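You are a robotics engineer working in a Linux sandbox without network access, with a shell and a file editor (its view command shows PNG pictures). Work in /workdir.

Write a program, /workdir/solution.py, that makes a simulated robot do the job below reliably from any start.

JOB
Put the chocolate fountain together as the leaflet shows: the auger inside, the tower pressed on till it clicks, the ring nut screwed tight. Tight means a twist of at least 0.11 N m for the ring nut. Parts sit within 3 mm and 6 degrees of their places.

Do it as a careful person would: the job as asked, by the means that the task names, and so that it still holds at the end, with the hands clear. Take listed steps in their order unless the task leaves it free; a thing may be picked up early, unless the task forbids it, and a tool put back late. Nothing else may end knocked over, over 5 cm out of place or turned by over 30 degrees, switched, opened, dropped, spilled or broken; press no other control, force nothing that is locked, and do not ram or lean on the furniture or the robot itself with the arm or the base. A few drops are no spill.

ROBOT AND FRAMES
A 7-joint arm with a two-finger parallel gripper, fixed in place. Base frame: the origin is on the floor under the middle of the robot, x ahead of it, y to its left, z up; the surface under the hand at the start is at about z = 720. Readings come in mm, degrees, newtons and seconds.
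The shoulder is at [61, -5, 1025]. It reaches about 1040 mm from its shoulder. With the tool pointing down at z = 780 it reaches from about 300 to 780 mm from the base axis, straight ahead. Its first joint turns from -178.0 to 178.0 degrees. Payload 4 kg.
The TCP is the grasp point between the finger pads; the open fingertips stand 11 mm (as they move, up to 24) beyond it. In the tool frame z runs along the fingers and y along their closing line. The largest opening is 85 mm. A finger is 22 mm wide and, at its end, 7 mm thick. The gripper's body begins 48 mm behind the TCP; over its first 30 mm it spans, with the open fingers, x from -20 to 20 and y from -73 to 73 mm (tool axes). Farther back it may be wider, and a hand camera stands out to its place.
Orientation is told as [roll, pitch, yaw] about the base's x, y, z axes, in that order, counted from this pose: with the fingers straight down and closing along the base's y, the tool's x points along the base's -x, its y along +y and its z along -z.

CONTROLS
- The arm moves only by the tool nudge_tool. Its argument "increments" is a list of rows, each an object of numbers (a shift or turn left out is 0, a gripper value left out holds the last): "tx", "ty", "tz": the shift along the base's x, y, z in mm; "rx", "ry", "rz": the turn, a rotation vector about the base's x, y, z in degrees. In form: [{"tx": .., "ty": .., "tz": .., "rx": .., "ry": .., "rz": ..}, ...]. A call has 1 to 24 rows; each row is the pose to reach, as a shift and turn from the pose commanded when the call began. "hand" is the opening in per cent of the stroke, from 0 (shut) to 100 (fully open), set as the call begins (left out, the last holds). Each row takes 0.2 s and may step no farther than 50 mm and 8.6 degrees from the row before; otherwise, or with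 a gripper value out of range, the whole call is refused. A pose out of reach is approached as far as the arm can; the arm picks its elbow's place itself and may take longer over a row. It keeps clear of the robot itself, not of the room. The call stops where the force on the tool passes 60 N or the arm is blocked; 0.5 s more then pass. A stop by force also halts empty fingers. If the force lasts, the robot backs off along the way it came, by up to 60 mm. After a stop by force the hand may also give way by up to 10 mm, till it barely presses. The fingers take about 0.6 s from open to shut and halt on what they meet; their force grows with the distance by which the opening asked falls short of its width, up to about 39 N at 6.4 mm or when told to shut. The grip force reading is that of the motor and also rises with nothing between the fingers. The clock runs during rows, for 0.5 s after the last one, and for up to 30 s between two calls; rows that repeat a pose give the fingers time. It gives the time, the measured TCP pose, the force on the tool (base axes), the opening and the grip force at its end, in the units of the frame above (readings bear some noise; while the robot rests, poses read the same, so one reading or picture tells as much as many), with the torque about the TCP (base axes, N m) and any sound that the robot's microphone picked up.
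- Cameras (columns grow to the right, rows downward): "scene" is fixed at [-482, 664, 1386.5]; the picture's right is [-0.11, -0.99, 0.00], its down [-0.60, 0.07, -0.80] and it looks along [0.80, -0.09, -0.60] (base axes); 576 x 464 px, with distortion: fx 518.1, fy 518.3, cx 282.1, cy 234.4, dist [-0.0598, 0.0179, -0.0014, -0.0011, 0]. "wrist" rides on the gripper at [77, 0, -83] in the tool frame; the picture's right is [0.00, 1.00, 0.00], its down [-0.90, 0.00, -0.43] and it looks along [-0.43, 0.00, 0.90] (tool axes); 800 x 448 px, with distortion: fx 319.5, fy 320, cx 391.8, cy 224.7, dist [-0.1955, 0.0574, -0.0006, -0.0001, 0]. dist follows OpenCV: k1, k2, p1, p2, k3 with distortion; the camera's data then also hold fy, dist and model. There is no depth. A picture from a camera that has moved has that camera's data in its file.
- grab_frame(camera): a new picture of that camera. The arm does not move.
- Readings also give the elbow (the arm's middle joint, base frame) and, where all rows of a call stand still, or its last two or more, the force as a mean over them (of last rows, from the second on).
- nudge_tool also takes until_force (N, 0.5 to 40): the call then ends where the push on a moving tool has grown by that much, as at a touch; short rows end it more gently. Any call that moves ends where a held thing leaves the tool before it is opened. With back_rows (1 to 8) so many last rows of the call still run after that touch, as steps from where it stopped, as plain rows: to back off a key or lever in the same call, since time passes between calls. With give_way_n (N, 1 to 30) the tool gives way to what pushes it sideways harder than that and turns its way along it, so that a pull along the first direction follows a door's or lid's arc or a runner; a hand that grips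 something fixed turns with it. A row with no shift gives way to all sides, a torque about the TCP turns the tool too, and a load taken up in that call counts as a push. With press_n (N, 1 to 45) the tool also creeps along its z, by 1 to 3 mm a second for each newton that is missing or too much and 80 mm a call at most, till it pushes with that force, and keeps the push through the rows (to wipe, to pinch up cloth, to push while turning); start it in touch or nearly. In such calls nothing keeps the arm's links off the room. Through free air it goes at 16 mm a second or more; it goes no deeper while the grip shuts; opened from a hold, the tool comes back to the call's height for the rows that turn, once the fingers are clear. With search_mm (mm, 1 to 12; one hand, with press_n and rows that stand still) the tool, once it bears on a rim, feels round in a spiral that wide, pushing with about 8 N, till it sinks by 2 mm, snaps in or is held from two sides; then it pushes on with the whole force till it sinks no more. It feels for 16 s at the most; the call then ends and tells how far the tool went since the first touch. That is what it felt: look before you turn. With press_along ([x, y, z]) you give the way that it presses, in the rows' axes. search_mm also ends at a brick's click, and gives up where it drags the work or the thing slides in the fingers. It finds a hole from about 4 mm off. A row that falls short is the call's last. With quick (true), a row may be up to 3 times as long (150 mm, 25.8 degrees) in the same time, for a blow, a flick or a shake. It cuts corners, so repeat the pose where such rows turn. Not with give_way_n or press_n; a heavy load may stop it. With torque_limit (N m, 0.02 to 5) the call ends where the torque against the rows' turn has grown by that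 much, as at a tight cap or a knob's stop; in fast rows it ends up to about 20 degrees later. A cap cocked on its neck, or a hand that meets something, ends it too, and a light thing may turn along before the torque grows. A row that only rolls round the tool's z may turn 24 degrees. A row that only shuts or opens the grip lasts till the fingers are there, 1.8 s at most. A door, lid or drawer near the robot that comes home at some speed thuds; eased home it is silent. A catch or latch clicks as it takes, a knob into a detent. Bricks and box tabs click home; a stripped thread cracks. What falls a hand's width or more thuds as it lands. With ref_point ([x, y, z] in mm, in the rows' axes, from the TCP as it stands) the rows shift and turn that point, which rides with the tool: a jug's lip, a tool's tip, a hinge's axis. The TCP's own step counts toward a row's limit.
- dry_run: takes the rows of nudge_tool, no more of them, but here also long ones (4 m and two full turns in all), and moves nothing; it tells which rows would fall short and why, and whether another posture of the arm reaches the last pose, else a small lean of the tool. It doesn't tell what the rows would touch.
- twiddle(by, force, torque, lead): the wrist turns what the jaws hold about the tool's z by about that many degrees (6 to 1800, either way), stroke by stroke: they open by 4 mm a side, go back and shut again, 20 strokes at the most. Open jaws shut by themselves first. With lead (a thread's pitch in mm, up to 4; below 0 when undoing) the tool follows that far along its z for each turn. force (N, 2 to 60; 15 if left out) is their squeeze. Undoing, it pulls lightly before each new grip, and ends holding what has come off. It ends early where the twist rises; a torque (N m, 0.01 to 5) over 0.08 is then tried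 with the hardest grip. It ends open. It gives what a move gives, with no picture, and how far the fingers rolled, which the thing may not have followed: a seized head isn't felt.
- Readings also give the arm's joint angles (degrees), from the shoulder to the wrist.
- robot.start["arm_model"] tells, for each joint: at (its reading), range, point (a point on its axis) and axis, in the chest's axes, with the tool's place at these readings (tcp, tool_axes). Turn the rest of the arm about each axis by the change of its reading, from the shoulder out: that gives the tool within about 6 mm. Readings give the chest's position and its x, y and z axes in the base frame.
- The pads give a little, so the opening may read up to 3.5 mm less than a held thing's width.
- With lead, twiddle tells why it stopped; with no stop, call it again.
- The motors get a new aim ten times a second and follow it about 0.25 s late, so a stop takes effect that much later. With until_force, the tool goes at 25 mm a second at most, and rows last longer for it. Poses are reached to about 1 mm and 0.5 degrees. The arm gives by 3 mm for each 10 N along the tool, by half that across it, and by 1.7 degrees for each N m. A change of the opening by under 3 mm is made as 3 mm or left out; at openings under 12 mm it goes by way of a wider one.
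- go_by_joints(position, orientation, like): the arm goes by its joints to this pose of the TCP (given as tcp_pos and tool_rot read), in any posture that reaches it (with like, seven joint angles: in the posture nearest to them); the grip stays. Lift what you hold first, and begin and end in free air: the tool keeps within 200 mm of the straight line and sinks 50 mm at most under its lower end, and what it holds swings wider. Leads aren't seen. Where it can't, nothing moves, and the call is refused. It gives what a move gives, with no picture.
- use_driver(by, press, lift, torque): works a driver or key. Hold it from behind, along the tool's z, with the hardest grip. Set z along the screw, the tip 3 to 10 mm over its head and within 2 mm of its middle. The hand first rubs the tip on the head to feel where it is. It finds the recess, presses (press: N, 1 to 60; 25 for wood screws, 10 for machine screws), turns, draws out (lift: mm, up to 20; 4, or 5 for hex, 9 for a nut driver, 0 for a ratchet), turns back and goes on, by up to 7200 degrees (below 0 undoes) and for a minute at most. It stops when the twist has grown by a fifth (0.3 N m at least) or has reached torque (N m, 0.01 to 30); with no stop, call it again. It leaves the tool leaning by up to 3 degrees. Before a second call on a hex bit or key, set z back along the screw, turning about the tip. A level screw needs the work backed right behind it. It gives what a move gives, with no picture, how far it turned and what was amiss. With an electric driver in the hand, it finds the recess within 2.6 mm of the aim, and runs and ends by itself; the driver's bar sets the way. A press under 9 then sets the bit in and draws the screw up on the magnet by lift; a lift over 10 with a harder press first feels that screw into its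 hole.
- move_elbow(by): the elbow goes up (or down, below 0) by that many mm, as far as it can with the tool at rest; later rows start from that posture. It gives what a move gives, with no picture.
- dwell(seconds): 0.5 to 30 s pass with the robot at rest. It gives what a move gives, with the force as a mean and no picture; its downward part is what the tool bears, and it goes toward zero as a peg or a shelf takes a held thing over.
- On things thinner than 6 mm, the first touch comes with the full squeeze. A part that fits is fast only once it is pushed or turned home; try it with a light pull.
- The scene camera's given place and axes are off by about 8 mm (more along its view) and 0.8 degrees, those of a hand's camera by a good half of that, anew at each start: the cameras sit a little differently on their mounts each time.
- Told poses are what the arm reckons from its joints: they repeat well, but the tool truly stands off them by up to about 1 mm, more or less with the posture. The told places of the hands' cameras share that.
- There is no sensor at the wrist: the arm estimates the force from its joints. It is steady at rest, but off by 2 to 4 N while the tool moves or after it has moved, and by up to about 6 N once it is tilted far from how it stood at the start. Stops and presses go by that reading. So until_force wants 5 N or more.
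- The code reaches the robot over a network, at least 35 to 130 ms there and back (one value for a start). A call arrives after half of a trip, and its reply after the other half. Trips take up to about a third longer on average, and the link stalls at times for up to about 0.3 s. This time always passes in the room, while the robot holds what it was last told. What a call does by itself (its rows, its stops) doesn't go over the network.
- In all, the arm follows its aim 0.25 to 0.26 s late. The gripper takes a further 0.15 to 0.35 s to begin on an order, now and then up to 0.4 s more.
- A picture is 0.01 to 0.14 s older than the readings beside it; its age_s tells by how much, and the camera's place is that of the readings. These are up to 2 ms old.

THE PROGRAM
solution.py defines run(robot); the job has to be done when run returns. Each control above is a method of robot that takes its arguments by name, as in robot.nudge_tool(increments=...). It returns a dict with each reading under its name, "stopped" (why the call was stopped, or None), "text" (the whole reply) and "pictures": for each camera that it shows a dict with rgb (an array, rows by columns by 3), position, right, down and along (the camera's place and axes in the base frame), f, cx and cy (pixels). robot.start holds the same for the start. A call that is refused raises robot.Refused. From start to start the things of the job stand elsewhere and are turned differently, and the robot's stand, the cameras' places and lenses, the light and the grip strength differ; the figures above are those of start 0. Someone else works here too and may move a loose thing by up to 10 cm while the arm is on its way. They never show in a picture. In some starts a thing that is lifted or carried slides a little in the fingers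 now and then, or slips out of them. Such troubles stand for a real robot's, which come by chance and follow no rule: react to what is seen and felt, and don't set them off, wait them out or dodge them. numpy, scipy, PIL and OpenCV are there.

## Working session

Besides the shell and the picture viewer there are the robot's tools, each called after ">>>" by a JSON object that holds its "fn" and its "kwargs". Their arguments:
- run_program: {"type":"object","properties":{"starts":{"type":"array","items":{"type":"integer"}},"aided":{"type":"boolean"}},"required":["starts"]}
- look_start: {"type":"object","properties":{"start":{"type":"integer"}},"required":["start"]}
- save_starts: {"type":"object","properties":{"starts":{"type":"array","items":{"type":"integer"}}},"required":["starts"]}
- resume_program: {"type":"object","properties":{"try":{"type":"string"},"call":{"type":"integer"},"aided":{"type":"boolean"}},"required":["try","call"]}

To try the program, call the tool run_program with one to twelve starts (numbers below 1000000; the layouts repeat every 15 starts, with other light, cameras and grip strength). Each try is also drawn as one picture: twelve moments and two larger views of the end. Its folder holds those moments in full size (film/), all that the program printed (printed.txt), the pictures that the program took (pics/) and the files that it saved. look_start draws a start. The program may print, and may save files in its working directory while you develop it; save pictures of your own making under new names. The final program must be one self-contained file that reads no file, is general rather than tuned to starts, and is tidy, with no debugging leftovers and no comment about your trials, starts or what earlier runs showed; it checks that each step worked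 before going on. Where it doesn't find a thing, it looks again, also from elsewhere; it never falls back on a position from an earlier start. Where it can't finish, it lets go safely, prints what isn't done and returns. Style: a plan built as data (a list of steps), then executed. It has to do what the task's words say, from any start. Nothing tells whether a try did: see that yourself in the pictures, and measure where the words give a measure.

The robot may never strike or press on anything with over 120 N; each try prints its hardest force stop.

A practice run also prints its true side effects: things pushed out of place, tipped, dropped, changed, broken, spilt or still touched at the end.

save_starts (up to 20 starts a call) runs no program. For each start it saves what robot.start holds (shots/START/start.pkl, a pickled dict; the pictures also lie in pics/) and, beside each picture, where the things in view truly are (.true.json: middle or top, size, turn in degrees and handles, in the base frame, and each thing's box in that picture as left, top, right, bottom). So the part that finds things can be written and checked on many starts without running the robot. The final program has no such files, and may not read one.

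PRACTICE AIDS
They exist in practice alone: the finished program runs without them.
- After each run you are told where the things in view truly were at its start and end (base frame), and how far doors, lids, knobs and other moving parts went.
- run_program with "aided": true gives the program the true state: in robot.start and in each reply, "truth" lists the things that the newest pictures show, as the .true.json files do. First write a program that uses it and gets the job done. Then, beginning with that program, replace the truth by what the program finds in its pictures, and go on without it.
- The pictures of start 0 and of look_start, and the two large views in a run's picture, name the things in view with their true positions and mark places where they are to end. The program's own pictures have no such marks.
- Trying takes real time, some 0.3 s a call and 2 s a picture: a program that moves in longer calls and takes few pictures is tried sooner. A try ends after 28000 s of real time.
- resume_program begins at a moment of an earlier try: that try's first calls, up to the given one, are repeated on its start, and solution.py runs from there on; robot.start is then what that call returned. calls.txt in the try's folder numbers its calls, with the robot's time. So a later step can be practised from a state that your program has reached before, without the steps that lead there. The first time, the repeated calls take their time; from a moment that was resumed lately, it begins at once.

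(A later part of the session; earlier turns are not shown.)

```bash
cd /workdir; cat dev/src/c_vision.py dev/src/d_hand.py
```

```text
# ---------------------------------------------------------------- pictures

def sample(image, pixels):
    """The image's values at these pixels; zero outside of it."""
    flat = pixels.reshape(-1, 2).astype(np.float32)
    padded = np.pad(flat, ((0, 1024 - len(flat) % 1024), (0, 0))).reshape(-1, 1024, 2)
    values = cv2.remap(image, padded, None, cv2.INTER_LINEAR)
    return values.reshape((-1,) + image.shape[2:])[:len(flat)].reshape(pixels.shape[:-1] + image.shape[2:])


def doubled(normals):
    """A direction without its sign, as the vector of twice its angle."""
    return np.stack([normals[..., 0] ** 2 - normals[..., 1] ** 2, 2 * normals[..., 0] * normals[..., 1]], -1)


class View:
    """A picture, its camera, and the colours and edges in it. Covers are the parts of the hand in view."""

    def __init__(self, picture, mount=Pose(), covers=()):
        axes = np.array([picture["right"], picture["down"], picture["along"]]).T
        self.told = Pose(picture["position"], Rotation.from_matrix(axes).as_matrix())
        self.covers = list(covers)
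        self.place(mount, np.zeros(3))
        self.focal, self.centre = (float(picture["f"]), float(picture["fy"])), (float(picture["cx"]), float(picture["cy"]))
        self.distortion = [float(value) for value in picture["dist"]]
        self.size = np.array(picture["rgb"].shape[1::-1])
        red, green, blue = np.moveaxis(np.log(picture["rgb"].astype(np.float32) + 20), 2, 0)
        light = 0.35 * red + 0.5 * green + 0.15 * blue
        self.pinkness = cv2.GaussianBlur(red + blue - 2 * green, None, 1.0)
        self.green = cv2.GaussianBlur(green - red, None, 2.0) > 0.25
        self.edges = self._edges(np.dstack([light, 2.5 * (red - green), 0.8 * (green - blue)]))
        strength = np.linalg.norm(self.edges, axis=2, keepdims=True)
        self.faint = float(max(3.5 * np.percentile(strength, 35), 0.025))
        self.outline = cv2.resize(self.edges * strength / (strength ** 2 + self.faint ** 2), tuple(self.size),
                                  interpolation=cv2.INTER_AREA)

    def place(self, mount, drift):
        """Corrects the camera's told pose by how it sits on its mount, and by the arm's error at this posture."""
        self.mount, self.drift, self.camera = mount, drift, (self.told @ mount).shifted(drift)

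    @staticmethod
    def _edges(channels):
        """At twice the resolution: each edge's doubled normal, as long as the edge is strong."""
        large = cv2.GaussianBlur(cv2.resize(channels, None, fx=2, fy=2, interpolation=cv2.INTER_CUBIC), None, 1.0)
        large[..., 1:] = cv2.GaussianBlur(large[..., 1:], None, 1.2)
        slopes = np.stack([cv2.Scharr(large, -1, *order, scale=1 / 16) for order in ((1, 0), (0, 1))], -1)
        tensor = doubled(slopes).sum(2)
        return tensor / np.sqrt(np.linalg.norm(tensor, axis=2, keepdims=True) + 1e-9)

    def project(self, points, shifts=None):
        """The pixels of these points; with shifts, one set of them for each shift."""
        local = np.moveaxis(self.camera.inner(points), -1, 0)
        if shifts is not None:
            local = np.float32(local)[:, None] + np.float32(shifts @ self.camera.R).T[..., None]
        x, y = local[:2] / np.maximum(local[2], 1.0)
        k1, k2, p1, p2, k3 = self.distortion
        rr = np.minimum(x * x + y * y, 3.5)
        scale = 1 + rr * (k1 + rr * (k2 + rr * k3)) + 2 * (p1 * y + p2 * x)
        return np.stack([self.centre[0] + self.focal[0] * (x * scale + p2 * rr),
                         self.centre[1] + self.focal[1] * (y * scale + p1 * rr)], -1)

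    def wiped(self, bodies):
        """A copy of the view for a rough search: its outline is softer, and blank where no part can be.

        That is on the hand, on these bodies and on anything green.
        """
        blank = self.green.astype(np.uint8)
        for shape, pose in bodies + self.covers:
            points = pose.outer(shape.skin)
            points = points[self.camera.inner(points)[:, 2] > 10]
            if len(points):
                cv2.fillConvexPoly(blank, cv2.convexHull(self.project(points).round().astype(np.int32)), 1)
        view = self.softened(0.9, cv2.dilate(blank, np.ones((7, 7)))[..., None] == 0)
        view.covers = []
        return view

    def softened(self, blur, kept=True):
        view = copy(self)
        view.outline = cv2.GaussianBlur(self.outline * kept, None, blur)
        return view

    def sees(self, points, bodies=()):
        """Which of the points are in the picture, and hidden neither by the hand nor by the bodies."""
        pixels = self.project(points)
        seen = (pixels > 3).all(1) & (pixels < self.size - 4).all(1) & (self.camera.inner(points)[:, 2] > 20)
        for shape, pose in list(bodies) + self.covers:
            if seen.any():
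                seen[seen] = ~shape.hides(pose.inner(points[seen]), pose.inner(self.camera.p))
        return seen

    def trace(self, shape, pose, bodies, pixels_apart):
        """The visible points of a body's edges, their normals in the picture, and their share of its outline."""
        eye = pose.inner(self.camera.p)
        spacing = max(pixels_apart * np.linalg.norm(eye - shape.middle) / self.focal[0], 1.0)
        points, tangents = shape.edges(eye, spacing)
        facing = ~shape.hides(points, eye)
        points, tangents = pose.outer(points[facing]), tangents[facing] @ pose.R.T
        seen = self.sees(points, bodies)
        points, tangents = points[seen], tangents[seen]
        along = unit(self.project(points + 0.1 * tangents) - self.project(points))
        return points, np.c_[along[:, 1], -along[:, 0]], seen.sum() / max(len(seen), 1)

    def snap(self, pixels, normals, reach):
        """How far along its normal the likeliest edge lies from each pixel, and how clear that edge is."""
        offsets = steps_within(1.5 * reach + 0.5, 0.25)
        lines = pixels[:, None] + offsets[:, None] * normals[:, None]
        edges = sample(self.edges, 2 * lines + 0.5)
        length = np.linalg.norm(edges, axis=2) + 1e-9
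        profile = length * np.maximum((edges * doubled(normals)[:, None]).sum(2) / length, 0) ** 3
        before, here, after = profile[:, :-2], profile[:, 1:-1], profile[:, 2:]
        clarity = np.where((here > before) & (here >= after), here ** 2 / (here ** 2 + self.faint ** 2), 0)
        best = np.arange(len(pixels)), (clarity * here ** 0.3 * np.exp(-0.5 * (offsets[1:-1] / reach) ** 2)).argmax(1)
        vertex = (after - before)[best] / (2 * (2 * here - before - after)[best] + 1e-9)
        return offsets[1:-1][best[1]] + 0.25 * np.clip(vertex, -1, 1), clarity[best]


def bodies_of(world, without=()):
    return [(SHAPES[name], pose) for name, pose in world.items() if name not in without]


def scan(name, pose, shifts, views, world):
    """How well the pictures' edges follow the body's outline at each of these shifts from the pose."""
    total, weight = np.zeros(len(shifts)), 0.3
    for view in views:
        points, normals, share = view.trace(SHAPES[name], pose, bodies_of(world, [name]), 5)
        if share > 0.2:
            found = sample(view.outline, view.project(points, shifts)).reshape(len(shifts), -1)
            total += share * found @ np.float32(doubled(normals)).ravel() / len(points)
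            weight += share
    return total / weight


def support(name, pose, views, world):
    """The share of the body's visible outline that lies on edges, and how much of the outline is in view."""
    total = weight = 0.0
    for view in views:
        points, normals, share = view.trace(SHAPES[name], pose, bodies_of(world, [name]), 3)
        if share > 0.1:
            offsets, clarity = view.snap(view.project(points), normals, 1.0)
            total += share * np.mean(clarity * np.exp(-0.5 * (offsets / 0.8) ** 2))
            weight += share
    return total / max(weight, 1e-6), weight


def fit(world, slacks, views, reach=2.5, axes=np.eye(3), drift=0.0, remount=False):
    """Moves the bodies named in slacks onto the pictures' edges, and returns the world with their new poses.

    A slack tells how far a body may be off: three shifts along the axes, then three turns about them.
    With drift, each camera may be off by about so much too; with remount, so may their common mount.
    """
    world, names = dict(world), list(slacks)
    first_view, first_mount = 6 * len(names), 6 * len(names) + 3 * len(views)
    slack = np.r_[np.ravel([slacks[name] for name in names]), [drift] * 3 * len(views),
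                  remount * np.repeat([5, 0.7], 3)] + 1e-4
    moved = np.r_[np.zeros(first_view), np.ravel([view.drift for view in views]) * (drift > 0), np.zeros(6)]
    for width in np.geomspace(reach, 0.8, 5):
        rows, misses, weights = [np.zeros((0, len(slack)))], [[]], [[]]
        for (i, name), (k, view) in product(enumerate(names), enumerate(views)):
            pose, camera = world[name], view.camera
            points, normals, share = view.trace(SHAPES[name], pose, bodies_of(world, [name]), 3)
            if share < 0.05:
                continue
            pixels = view.project(points)
            offsets, clarity = view.snap(pixels, normals, width)
            slope = np.einsum("dpc,pc->pd", view.project(points + 0.1 * np.eye(3)[:, None]) - pixels, normals) / 0.1
            row = np.zeros((len(points), len(slack)))
            row[:, 6 * i:6 * i + 3] = slope @ axes
            row[:, 6 * i + 3:6 * i + 6] = np.radians(np.cross(points - pose.outer(SHAPES[name].middle), slope)) @ axes
            row[:, first_view + 3 * k:first_view + 3 * k + 3] = -slope
            row[:, first_mount:] = -np.c_[slope @ camera.R, np.radians(np.cross(points - camera.p, slope)) @ camera.R]
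            rows.append(row)
            misses.append(offsets)
            weights.append(clarity)
        rows, misses, weights = np.vstack(rows), np.concatenate(misses), np.concatenate(weights)
        step = np.zeros(len(slack))
        for scale in np.array([1, 0.7, 0.5, 0.5]) * width:
            weighted = rows.T * (weights / (1 + ((rows @ step - misses) / scale) ** 2) ** 2)
            step = np.linalg.solve(weighted @ rows + np.diag(slack ** -2), weighted @ misses - moved * slack ** -2)
        moved += step
        for name, change in zip(names, step[:first_view].reshape(-1, 6)):
            middle = world[name].outer(SHAPES[name].middle)
            world[name] = world[name].turned(turn(axes @ change[3:]), middle).shifted(axes @ change[:3])
        for view, change in zip(views, step[first_view:first_mount].reshape(-1, 3)):
            view.place(view.mount @ Pose(step[-6:-3], turn(step[-3:])), view.drift + change)
    return world


# ---------------------------------------------------------------- the robot's shape and joints

SHOULDER = np.array([60.0, 0.0, 1024.9])
UPPER_ARM, FOREARM, HAND_LENGTH, ELBOW_OFFSET = 420.8, 314.3, 309.5, 12.3
JOINT_LOW = np.array([-170, -120, -170, 6, -170, -113, -171])
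JOINT_HIGH = np.array([170, 120, 170, 141, 170, 113, 171])
TOOL_DOWN = np.diag([-1.0, 1.0, -1.0])
LENS = Pose([77, 0, -83], spin(-25.5, 1))
OPEN = 85.0


def fingertip(gap):
    """How far the fingertips stand beyond the TCP."""
    return 11 + 0.93 * (np.sqrt(57.15 ** 2 - (gap / 2 - 4.9) ** 2) - 43.04)


@lru_cache(None)
def fingers(gap, margin=0.0):
    """The two pads and then their links, in the tool frame."""
    tip, inner = fingertip(gap), gap / 2

    def slice_of(side, half_width, y0, y1, z):
        return face(-half_width - margin, half_width + margin, side * (y0 - margin / 2), side * (y1 + margin), z)

    pieces = [((11, inner, inner + 7, tip + margin), (11, inner, inner + 7, tip - 38), 3.5),
              ((8, inner + 7, inner + 12, tip - 9), (9, inner + 7, inner + 16, tip - 38), 5),
              ((12, inner + 1, inner + 17, tip - 38), (14, inner + 1, inner + 32, tip - 50), 7),
              ((19.5, inner + 1, inner + 13, tip - 42), (19.5, 6, 25, -78), 7),
              ((14, inner + 12, inner + 32, tip - 50), (14, 30, 56 + 0.2 * gap, -92), 10)]
    return [Block(slice_of(side, *near), slice_of(side, *far), spacing=spacing)
            for near, far, spacing in pieces for side in (-1, 1)]


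HAND_BODY = [Block(face(-20, 20, -36, 36, -62), face(-34, 34, -43, 43, -92), spacing=9),
             Block(face(-38, 38, -40, 40, -92), face(-44, 44, -44, 44, -140), spacing=14),
             Block(LENS.outer(np.array(face(-22, 22, -22, 22, 2))), LENS.outer(np.array(face(-22, 22, -22, 22, -32))),
                   spacing=7),
             Block(face(-64, 100, -15, 15, -100), face(-64, 100, -15, 15, -135), spacing=14),
             Block(face(-46, 90, -48, 48, -135), face(-46, 90, -48, 48, -178), spacing=20),
             Block(face(-46, 46, -46, 46, -178), face(-48, 48, -55, 55, -355), spacing=28)]


@lru_cache(None)
def hand_points(gap):
    return np.vstack([block.skin for block in fingers(gap) + HAND_BODY])


def joints_for(tool):
    """The joint angles that reach a tool pose with the elbow up, or None."""
    wrist = tool.at(-HAND_LENGTH) - SHOULDER
    cosine = (wrist @ wrist - UPPER_ARM ** 2 - FOREARM ** 2) / (2 * UPPER_ARM * FOREARM)
    if abs(cosine) > 1:
        return None
    elbow, heading = np.degrees(np.arccos(cosine)), bearing(wrist)
    lift = bearing([wrist[2], np.hypot(*wrist[:2])]) - bearing([UPPER_ARM + FOREARM * cosine,
                                                                FOREARM * np.sqrt(1 - cosine ** 2)])
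    rest = (spin(heading) @ spin(lift + elbow, 1)).T @ tool.R @ spin(180)
    roll = bearing(rest[:, 2])
    roll = wrapped(roll + 180) if abs(roll) > 125 else roll
    rest = spin(-roll) @ rest
    bend = bearing([rest[2, 2], rest[0, 2]])
    joints = np.array([heading, lift, 0, elbow, -roll, bend, -bearing((spin(-bend, 1) @ rest)[:, 0])])
    return joints if ((JOINT_LOW <= joints) & (joints <= JOINT_HIGH)).all() else None


def tool_at(joints):
    upper = spin(joints[0]) @ spin(joints[1], 1)
    fore = upper @ spin(-joints[2]) @ spin(joints[3], 1)
    hand = fore @ spin(-joints[4]) @ spin(joints[5], 1) @ spin(180 - joints[6])
    return Pose(SHOULDER + upper @ [0, -ELBOW_OFFSET, UPPER_ARM] + fore @ [0, ELBOW_OFFSET, FOREARM]
                + HAND_LENGTH * hand[:, 2], hand)


def hand_turn(heading, lean):
    """The tool's axes with its camera toward heading and its fingers leaning that way from straight down."""
    return spin(heading) @ spin(-lean, 1) @ spin(180, 0)


def distance_of(points, world, without=(), cap=40.0):
    """The least distance between the points and the world's bodies."""
    least = cap
    for shape, pose in bodies_of(world, without):
        offsets = points - pose.outer(shape.middle)
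        near = np.einsum("pd,pd->p", offsets, offsets) < (shape.reach + max(least, 0)) ** 2
        if near.any():
            least = min(least, float(shape.distance(pose.inner(points[near])).min()))
    return least


def clearance(tool, gap, world, load=None, without=()):
    """The room left round the hand and its load, which is a part's name and its pose in the tool frame."""
    points = hand_points(round(gap))
    if load:
        points = np.vstack([points, load[1].outer(SHAPES[load[0]].skin)])
    points = tool.outer(points)
    column = np.hypot(*(points[points[:, 2] < SHOULDER[2]] - SHOULDER)[:, :2].T).min(initial=999) - 110
    return min(distance_of(points, world, without), points[:, 2].min() - TABLE_Z, column)


def raised(tool, rise):
    """The tool that much higher, and drawn in as far as the arm's reach asks; or None."""
    inward = unit((SHOULDER - tool.p) * [1, 1, 0])
    for pull in range(0, int(1.5 * rise) + 1, 10):
        lifted = tool.shifted(rise * UP + pull * inward)
        if joints_for(lifted) is not None:
            return lifted
    return None


def route(joints, goal, gap, world, load=None):
    """Joint postures that lead to the goal clear of everything, by way of raised ones where needed; or None."""
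    def room(posture):
        return clearance(tool_at(posture), gap, world, load)

    def free(a, b, margin):
        count = int(np.abs(b - a).max() / 3 + np.linalg.norm(tool_at(a).p - tool_at(b).p) / 15) + 2
        return all(room(a + (b - a) * share) > margin for share in np.linspace(0, 1, count))

    def ways_up(posture):
        tool, margin, ways = tool_at(posture), min(room(posture) - 3, 10), {0: []}
        for rise, back in product((40, 80, 130, 190, 260), (0, 50, 100)):
            stops = [tool.shifted(-back * tool.axis)] if back else []
            stops.append(raised((stops or [tool])[0], rise))
            way = [joints_for(stop) if stop else None for stop in stops]
            if rise not in ways and all(b is not None and free(a, b, margin) for a, b in zip([posture] + way, way)):
                ways[rise] = way
        return ways

    end = joints_for(goal)
    if end is None:
        return None
    if free(joints, end, 25):
        return [end]
    ups, downs = ways_up(joints), ways_up(end)
    for margin, (up, down) in product((25, 15, 8), sorted(product(ups, downs), key=sum)):
        if free((ups[up] or [joints])[-1], (downs[down] or [end])[-1], margin):
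            return ups[up] + downs[down][::-1] + [end]
    return None


def viewpoints(target, distance, heading, lean=12):
    """Tool poses in reach that have the target in the free part of the wrist picture, the wished-for one first."""
    sight = LENS.p + distance * spin(-12.5, 1)[:, 2]
    choices = product((0, 20, -20, 45, -45, 80, -80, 120, -120), (0, 8, -8, 16, 25), (0, 10, 20, 30))
    for aside, forward, outward in sorted(choices, key=lambda c: abs(c[0]) / 3 + abs(c[1]) + c[2]):
        axes = turn(outward * unit(np.cross(target - SHOULDER, UP))) @ hand_turn(heading + aside, lean + forward)
        tool = Pose(target - axes @ sight, axes)
        if joints_for(tool) is not None:
            yield tool
```

```bash
cd /workdir; cat dev/src/e_arm.py dev/src/f_find.py dev/src/g_grips.py
```

```text
# ---------------------------------------------------------------- the robot's controls

class Arm:
    """The robot's controls, with their latest readings."""

    def __init__(self, robot):
        self.robot, self.mount, self.tower_clicked = robot, Pose(), False
        self._read(robot.start)

    def _read(self, reply):
        axes = Rotation.from_euler("xyz", reply["tool_rot"], degrees=True).as_matrix() @ TOOL_DOWN
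        self.tool, self.joints = Pose(reply["tcp_pos"], axes), np.array(reply["joint angles"], float)
        self.gap, self.force = float(reply["finger_gap"]), np.array(reply["ft_force"], float)
        for sound in re.findall("snap|pop", str(reply.get("heard"))):
            self.tower_clicked = sound == "snap"

    def call(self, control, **arguments):
        """Runs a control and returns why it stopped, if it did."""
        try:
            reply = getattr(self.robot, control)(**arguments)
        except self.robot.Refused as refusal:
            raise Trouble(f"{control} was refused: {refusal}")
        self._read(reply)
        return reply["stopped"]

    def look(self):
        """A wrist picture, taken at rest."""
        self.call("dwell", seconds=0.5)
        covers = [(block, self.tool) for block in fingers(round(self.gap), 2.0) + HAND_BODY[:1]]
        return View(self.robot.grab_frame(camera="wrist")["pictures"]["wrist"], self.mount, covers)

    def set_gap(self, gap):
        return self.call("nudge_tool", increments=[{}] * 4, hand=float(np.clip(gap / OPEN, 0, 1) * 100))

    def glide(self, goal, pace=15.0, **options):
        """A straight move of pace mm a row at most."""
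        change = np.r_[goal.p - self.tool.p, turn_of(goal.R @ self.tool.R.T)]
        count = min(int(max(np.linalg.norm(change[:3]) / pace, np.linalg.norm(change[3:]) / 4)) + 1, 24)
        rows = [dict(zip(("tx", "ty", "tz", "rx", "ry", "rz"), map(float, change * (row + 1) / count)))
                for row in range(count)]
        return self.call("nudge_tool", increments=rows, **options)

    def settle(self, goal, tolerance=0.35):
        """Nudges the tool until it stands at the goal; friction in the joints leaves it a little off after a move."""
        for _ in range(5):
            miss = goal.p - self.tool.p
            if np.linalg.norm(miss * [1, 1, 0.4]) < tolerance and np.linalg.norm(turn_of(goal.R @ self.tool.R.T)) < 0.4:
                break
            stopped = self.glide(goal, pace=6)
            if stopped:
                return stopped
        return None

    def ease_off(self):
        """Takes back the push that the tool still exerts downward."""
        for _ in range(4):
            if self.force[2] > 6:
                self.glide(self.tool.shifted(0.3 * self.force[2] * UP), pace=2)

    def swing_to(self, tool, joints):
        angles = Rotation.from_matrix(tool.R @ TOOL_DOWN).as_euler("xyz", degrees=True)
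        return self.call("go_by_joints", position=tool.p.tolist(), orientation=angles.tolist(), like=joints.tolist())

    def swing(self, posture):
        """A move by the joints, in legs that are short enough to keep to the straight way between the postures."""
        start, legs = self.joints, int(np.abs(posture - self.joints).max() / 110) + 1
        for leg in range(legs):
            joints = start + (posture - start) * (leg + 1) / legs
            stopped = self.swing_to(tool_at(joints), joints)
            if stopped:
                return stopped
        return None


# ---------------------------------------------------------------- finding the kit

BASE_ON_BOARD = Pose([45, 0, 0])
PEGS_ON_BOARD = {"pin": Pose([90, -150, 0]), "peg": Pose([85, -255, 0])}
FLAT, LOOSE, FIXED = (20, 20, 0, 0, 0, 5), (6, 6, 3, 8, 8, 8), (0,) * 6
FOUND, CLEAR = 0.45, 0.65


def peaks(scores, places, apart, count):
    """The indices of the best scores whose places lie apart."""
    scores, found = np.array(scores, float), []
    while len(found) < count and np.isfinite(scores).any():
        found.append(int(scores.argmax()))
        scores[np.linalg.norm(places - places[found[-1]], axis=1) < apart] = -np.inf
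    return found


def find_board(view):
    """The rough pose of the pink board that has the red base on it, or None."""
    xs, ys = np.arange(-500, 1000, 8), np.arange(-1000, 1000, 8)
    places, plain = grid(xs, ys, [BOARD_Z]), np.median(view.pinkness)
    red = (sample(view.pinkness, view.project(places + 26 * UP)) > plain + 0.65) & view.sees(places + 26 * UP)
    filled = cv2.GaussianBlur(red.reshape(len(xs), len(ys)).astype(np.float32), None, 5).ravel()
    pinkness = np.clip(view.pinkness, plain - 0.4, plain + 0.4)
    rim, _ = SHAPES["board"].edges(None, 6)
    shifts = grid(steps_within(30, 6), steps_within(30, 6), [0])[:, None]
    best, best_contrast = None, 0.12
    for index, heading in product([i for i in peaks(filled, places, 100, 5) if filled[i] > 0.4], range(0, 360, 3)):
        board = Pose(places[index], spin(heading)) @ BASE_ON_BOARD.inverse()
        lines = board.outer(rim * [0.93, 0.97, 1]), board.outer(rim * [1.07, 1.03, 1])
        seen = view.sees(lines[0]) & view.sees(lines[1])
        inside, outside = (sample(pinkness, view.project(line[seen] + shifts)) for line in lines)
        contrast = (inside - outside).sum(1) / max(seen.sum(), len(rim) / 2)
        if contrast.max() > best_contrast:
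            best, best_contrast = board.shifted(shifts[contrast.argmax(), 0]), contrast.max()
    return best


def square(reach, step):
    return grid(steps_within(reach, step), steps_within(reach, step), [0])


def best_of(name, poses, shifts, views, world):
    """The best match among all of these poses at all of these shifts."""
    scores = np.array([scan(name, pose, shifts, views, world) for pose in poses])
    which, shift = np.unravel_index(scores.argmax(), scores.shape)
    return poses[which].shifted(shifts[shift])


def find_fixtures(board, views):
    """The base, the board with its pegs and the leaflet, from the board's rough pose; or None."""
    base = board @ BASE_ON_BOARD
    facing = [view for view in views if view.trace(SHAPES["base"], base, [], 5)[2] > 0.4]
    for view in facing:
        view.place(view.mount, base.p - best_of("base", [base], square(60, 1.5), [view], {}).p)
    world = fit({"base": base}, {"base": FIXED}, facing, drift=40)
    world = fit(world, {"base": FLAT}, views, drift=0.3, remount=True)
    if support("base", world["base"], views, world)[0] < FOUND:
        return None
    boards = [Pose(world["base"].p, spin(angle) @ board.R) @ BASE_ON_BOARD.inverse() for angle in steps_within(9, 0.4)]
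    world["board"] = best_of("board", boards, square(2, 1), views, world)
    world = fit(world, {"base": FLAT, "board": FLAT}, views, drift=0.3, remount=True)
    return {**world, **{name: world["board"] @ place for name, place in PEGS_ON_BOARD.items()}}


def find_leaflet(views, world):
    behind = world["board"] @ Pose([250, 0, TABLE_Z - BOARD_Z])
    guess = best_of("leaflet", [behind @ Pose(R=spin(angle)) for angle in steps_within(24, 1.5)],
                    grid(steps_within(80, 3), steps_within(130, 4), [0]) @ behind.R.T, views[:2], world)
    return fit({**world, "leaflet": guess}, {"leaflet": FLAT}, views, reach=4)["leaflet"]


def rests(name):
    """The ways in which a part can rest on a level surface, with its middle over the origin, the usual ones first."""
    shape = SHAPES[name]

    def resting(axes):
        lowest = (shape.section @ [-np.hypot(*axes[2, :2]), axes[2, 2]]).min()
        return Pose(-lowest * UP - axes @ shape.middle * [1, 1, 0], axes)

    standing, inverted = [resting(np.eye(3))], [resting(spin(180, 0))]
    if name == "tower":
        return [[resting(spin(heading) @ spin(94, 1)) for heading in range(0, 360, 5)], standing + inverted]
    if name in ("auger", "ring nut"):
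        step = 6 if name == "auger" else 15
        return [standing, [resting(spin(heading) @ spin(90, 1)) for heading in range(0, 360, step)]]
    return [standing, inverted]


def grounded(places, world, ramp=20.0):
    """The places put down on the board or the table. Near the board's edge a part rests on both."""
    outside = (np.abs(world["board"].inner(places)[..., :2]) - BOARD_TOP[-1][:2]).max(-1)
    return places * [1, 1, 0] + np.interp(outside, [0, ramp], [BOARD_Z, TABLE_Z])[..., None] * UP


def cluttered_tiles(views, world):
    """Squares of the table round the board, those first in which the pictures show most that isn't known yet.

    Each comes with the three views that show it best, wiped of what is known.
    """
    tiles = world["board"].outer(grid(np.arange(-170, 340, 60), steps_within(480, 60), [0]))
    points = (tiles[:, None] + square(24, 12) + 10 * UP).reshape(-1, 3)
    wiped = [view.wiped(bodies_of(world, ["board", "pin"])) for view in views]
    seen = np.array([view.sees(points, bodies_of(world)) for view in views]).reshape(len(views), len(tiles), -1)
    clutter = [sample(cv2.GaussianBlur(np.linalg.norm(view.outline, axis=2), None, 5), view.project(points))
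               for view in wiped]
    clutter = (np.reshape(clutter, seen.shape) * seen).sum(0) / (seen.sum(0) + 0.5)
    clutter *= world["board"].inner(points)[:, 0].reshape(clutter.shape) > -160
    worth = seen.mean(2) ** 2 / [np.linalg.norm(view.camera.p - tiles, axis=1) for view in views]
    return [(tiles[i], [wiped[k] for k in np.argsort(worth[:, i])[-3:]])
            for i in np.argsort(-np.sort(clutter)[:, -4:].mean(1))]


def leanings(name, pose, count=2):
    """The pose, and the part leant a little to all sides about its middle."""
    middle, step = pose.outer(SHAPES[name].middle), np.degrees(2.2 / SHAPES[name].reach)
    return [pose.turned(turn(pose.R @ lean), middle) for lean in square(count, 1) * step]


def refined(name, guess, views, world):
    """The guess fitted to the pictures, and how sure it is that the part is there."""
    views = sorted(views, key=lambda view: -view.trace(SHAPES[name], guess, bodies_of(world, [name]), 5)[2]
                   / np.linalg.norm(view.camera.p - guess.p))
    shifts = grid(steps_within(6, 1), steps_within(6, 1), (-2.5, 0, 2.5))
    guess = best_of(name, leanings(name, guess), shifts, views[:3], world)
    pose = fit({**world, name: guess}, {name: LOOSE}, views)[name]
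    share, in_view = support(name, pose, views, world)
    return pose, share * min(in_view / 0.5, 1)


def located(name, pose, view, world, slack, reach, leans=2):
    """The part's pose near the given one in a single picture, and the share of its outline that is found there.

    Where the given pose doesn't fit well, the part is sought within reach of it. Without slack along z, it
    keeps its height.
    """
    def fitted(start):
        found = fit({**world, name: start}, {name: slack}, [view], reach=3.5, axes=axes)[name]
        return found, support(name, found, [view], world)[0]

    axes = pose.R if pose.tilt < 45 else np.eye(3)
    best, best_share = fitted(pose)
    if best_share < CLEAR:
        sight = pose.outer(SHAPES[name].middle) - view.camera.p
        step = 3 * np.linalg.norm(sight) / view.focal[0]
        depths = steps_within(reach, step * np.linalg.norm(sight) / SHAPES[name].reach) if slack[2] else [0]
        shifts = grid(steps_within(reach, step), steps_within(reach, step), depths)
        shifts = shifts @ (swing(UP, sight) if slack[2] else axes).T
        poses, soft = leanings(name, pose, leans), view.softened(1.5)
        scores = np.array([scan(name, start, shifts, [soft], world) for start in poses])
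        for which in np.argsort(-scores.max(1))[:3]:
            found, share = fitted(poses[which].shifted(shifts[scores[which].argmax()]))
            if share > best_share + 0.04:
                best, best_share = found, share
    return best, best_share


def find_part(name, views, world):
    """The part's pose anywhere on the table, or None."""
    tiles, spots = cluttered_tiles(views, world), square(30, 2.5) @ world["board"].R.T
    best, best_score = None, 0.7
    for group in rests(name):
        guesses, scores = [], []
        for (tile, near_views), rest in product(tiles[:max(900 // len(group), 16)], group):
            shifts = grounded(tile + spots, world) - tile
            matches = scan(name, rest.shifted(tile), shifts, near_views, {})
            guesses.append(rest.shifted(tile + shifts[matches.argmax()]))
            scores.append(matches.max())
        for index in peaks(scores, np.array([guess.p for guess in guesses]), 15, 6):
            if scores[index] < 0.6 * max(scores):
                break
            pose, share = refined(name, guesses[index], views, world)
            if share > FOUND and share + scores[index] > best_score:
                best, best_score = pose, share + scores[index]
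        if best:
            return best
    return None


# ---------------------------------------------------------------- ways to hold the parts

@dataclass(frozen=True)
class Grip:
    """A way to hold a part: the tool's pose in the part's frame, and the finger gaps when shut and when open."""
    tool: Pose
    width: float
    opening: float
    cost: float = 0.0


@dataclass(frozen=True)
class Hold:
    """A grip at one of its headings round a part, with the tool's pose in the room."""
    grip: Grip
    tool: Pose
    cost: float


def grip_at(axes, in_part, in_tool, width, opening, cost):
    """The grip that brings a point of the part to a point that is given from the middle of the fingertips."""
    return Grip(Pose(in_part - axes @ (in_tool + fingertip(width) * UP), axes), width, opening, cost)


def ring_grips(width, lowest, leans, cost=0.0):
    """Grips across a ring from above, with the pads' lowest corners at the given height. The first lean is best."""
    grips = []
    for lean, (play, tightness) in product(leans, ((16, 0), (8, 6))):
        sine = np.sin(np.radians(lean))
        aside = -5 * sine - lean / 10
        height = lowest + 11 * abs(sine) + aside * sine
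        grips.append(grip_at(hand_turn(0, lean), height * UP, aside * EX, width, width + play,
                             cost + tightness + 0.3 * abs(lean - leans[0])))
    return grips


def side_grips(width, height, past, leans, cost=0.0):
    """Grips across a rod at the given height, with the fingertips so far past its axis. The first lean is best."""
    return [grip_at(hand_turn(0, lean), height * UP, -past * UP, width, width + play,
                    cost + tightness + 0.3 * abs(wrapped(lean - leans[0])))
            for lean, (play, tightness) in product(leans, ((22, 0), (12, 6)))]


def wall_grips():
    """Pinches of the bowl's wall, with the hand leaning outward and the camera to either side."""
    return [grip_at(spin(25, 1) @ hand_turn(side, 0), np.array([77.5, 0, 18]), np.zeros(3), 6.0, opening, cost)
            for side, (opening, cost) in product((90, -90), ((30, 0), (22, 6)))]


GRIPS = {
    "bowl": wall_grips(),
    "auger": ring_grips(21, 100, (0, 12, -12, 24)) + side_grips(21, 100, 7, (65, 50, 78), 20),
    "tower": side_grips(42.3, 66, 13, (68, 58, 76)) + side_grips(38.4, 91, 13, (70, 60, 80), 10),
    "large tier": ring_grips(50.6, 17.5, (50, 56)),
    "medium tier": ring_grips(46.8, 18, (15, 28, 40, 3)),
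    "small tier": ring_grips(42, 18, (15, 28, 40, 3)),
    "crown": ring_grips(56.8, 1.5, (10, 22, 0, 35)) + ring_grips(56.8, 3.5, (10, 22, 0), 8),
    "ring nut": ring_grips(40, 8, (8, 0, 20, 32)) + side_grips(40, 13, 6, (70, 55), 40),
}
SHIFTING_GRIPS = {
    "tower": side_grips(42.3, 66, 13, (90, -90, 110, -110, -70)) + side_grips(46.4, 35, 13, (90, -90, 110, -110), 10),
    "auger": side_grips(21, 61, 7, (90, -90, 110, -110, -70)),
    "ring nut": ring_grips(40, 10, (-12, -25, 45)) + side_grips(40, 11, 6, (90, -90, 110, -110), 10),
}
BACK_OFF = 55.0


def backed_off(tool, by=BACK_OFF):
    return tool.shifted(-by * tool.axis)


def strain(joints):
    """How near the arm is to its limits, or to postures in which it can't move the tool finely."""
    _, _, _, elbow, roll, bend, twist = np.abs(joints)
    return (0.5 * max(25 - elbow, 0) + 0.4 * max(25 - bend, 0) + 0.3 * max(bend - 100, 0) + 0.3 * max(elbow - 130, 0)
            + 0.05 * roll + 0.3 * max(roll - 90, 0) + 0.01 * twist + 0.2 * max(twist - 150, 0))


def hold_cost(name, grip, tool, rise, world):
    """What speaks against taking or leaving a part so, and moving it straight up by rise; None if it can't be."""
    path = [(tool, grip.width), (tool, grip.opening), (backed_off(tool, 25), grip.opening),
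            (backed_off(tool), grip.opening)] + [(tool.shifted(share * rise * UP), grip.width) for share in (0.3, 0.6, 1)]
    postures = [joints_for(pose) for pose, _ in (path[0], path[3], path[-1])]
    if any(joints is None for joints in postures) or np.ptp(postures, axis=0).max() > 70:
        return None
    tips = tool.outer(hand_points(round(grip.width)))
    if tips[:, 2].min() < TABLE_Z + 0.7 or distance_of(tips, {"board": world["board"]}) < 0.7:
        return None
    room = 12.0
    for pose, gap in path:
        room = min(room, distance_of(pose.outer(hand_points(round(gap))), world, [name, "board"], cap=room))
        if room < 2:
            return None
    return grip.cost + 0.4 * (12 - room) ** 2 + max(map(strain, postures)) + 25 * abs(tool.R[2, 1])


def holds(name, pose, grips, rise, world, step=15):
    """The ways in which the hand can be on the part at this pose, the best first."""
    found = []
    for grip, heading in product(grips, range(0, 360, step)):
        tool = pose @ Pose(R=spin(heading)) @ grip.tool
        cost = hold_cost(name, grip, tool, rise, world) if tool.axis[2] < -0.1 else None
        if cost is not None:
            found.append(Hold(grip, tool, cost))
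    return sorted(found, key=lambda hold: hold.cost)
```

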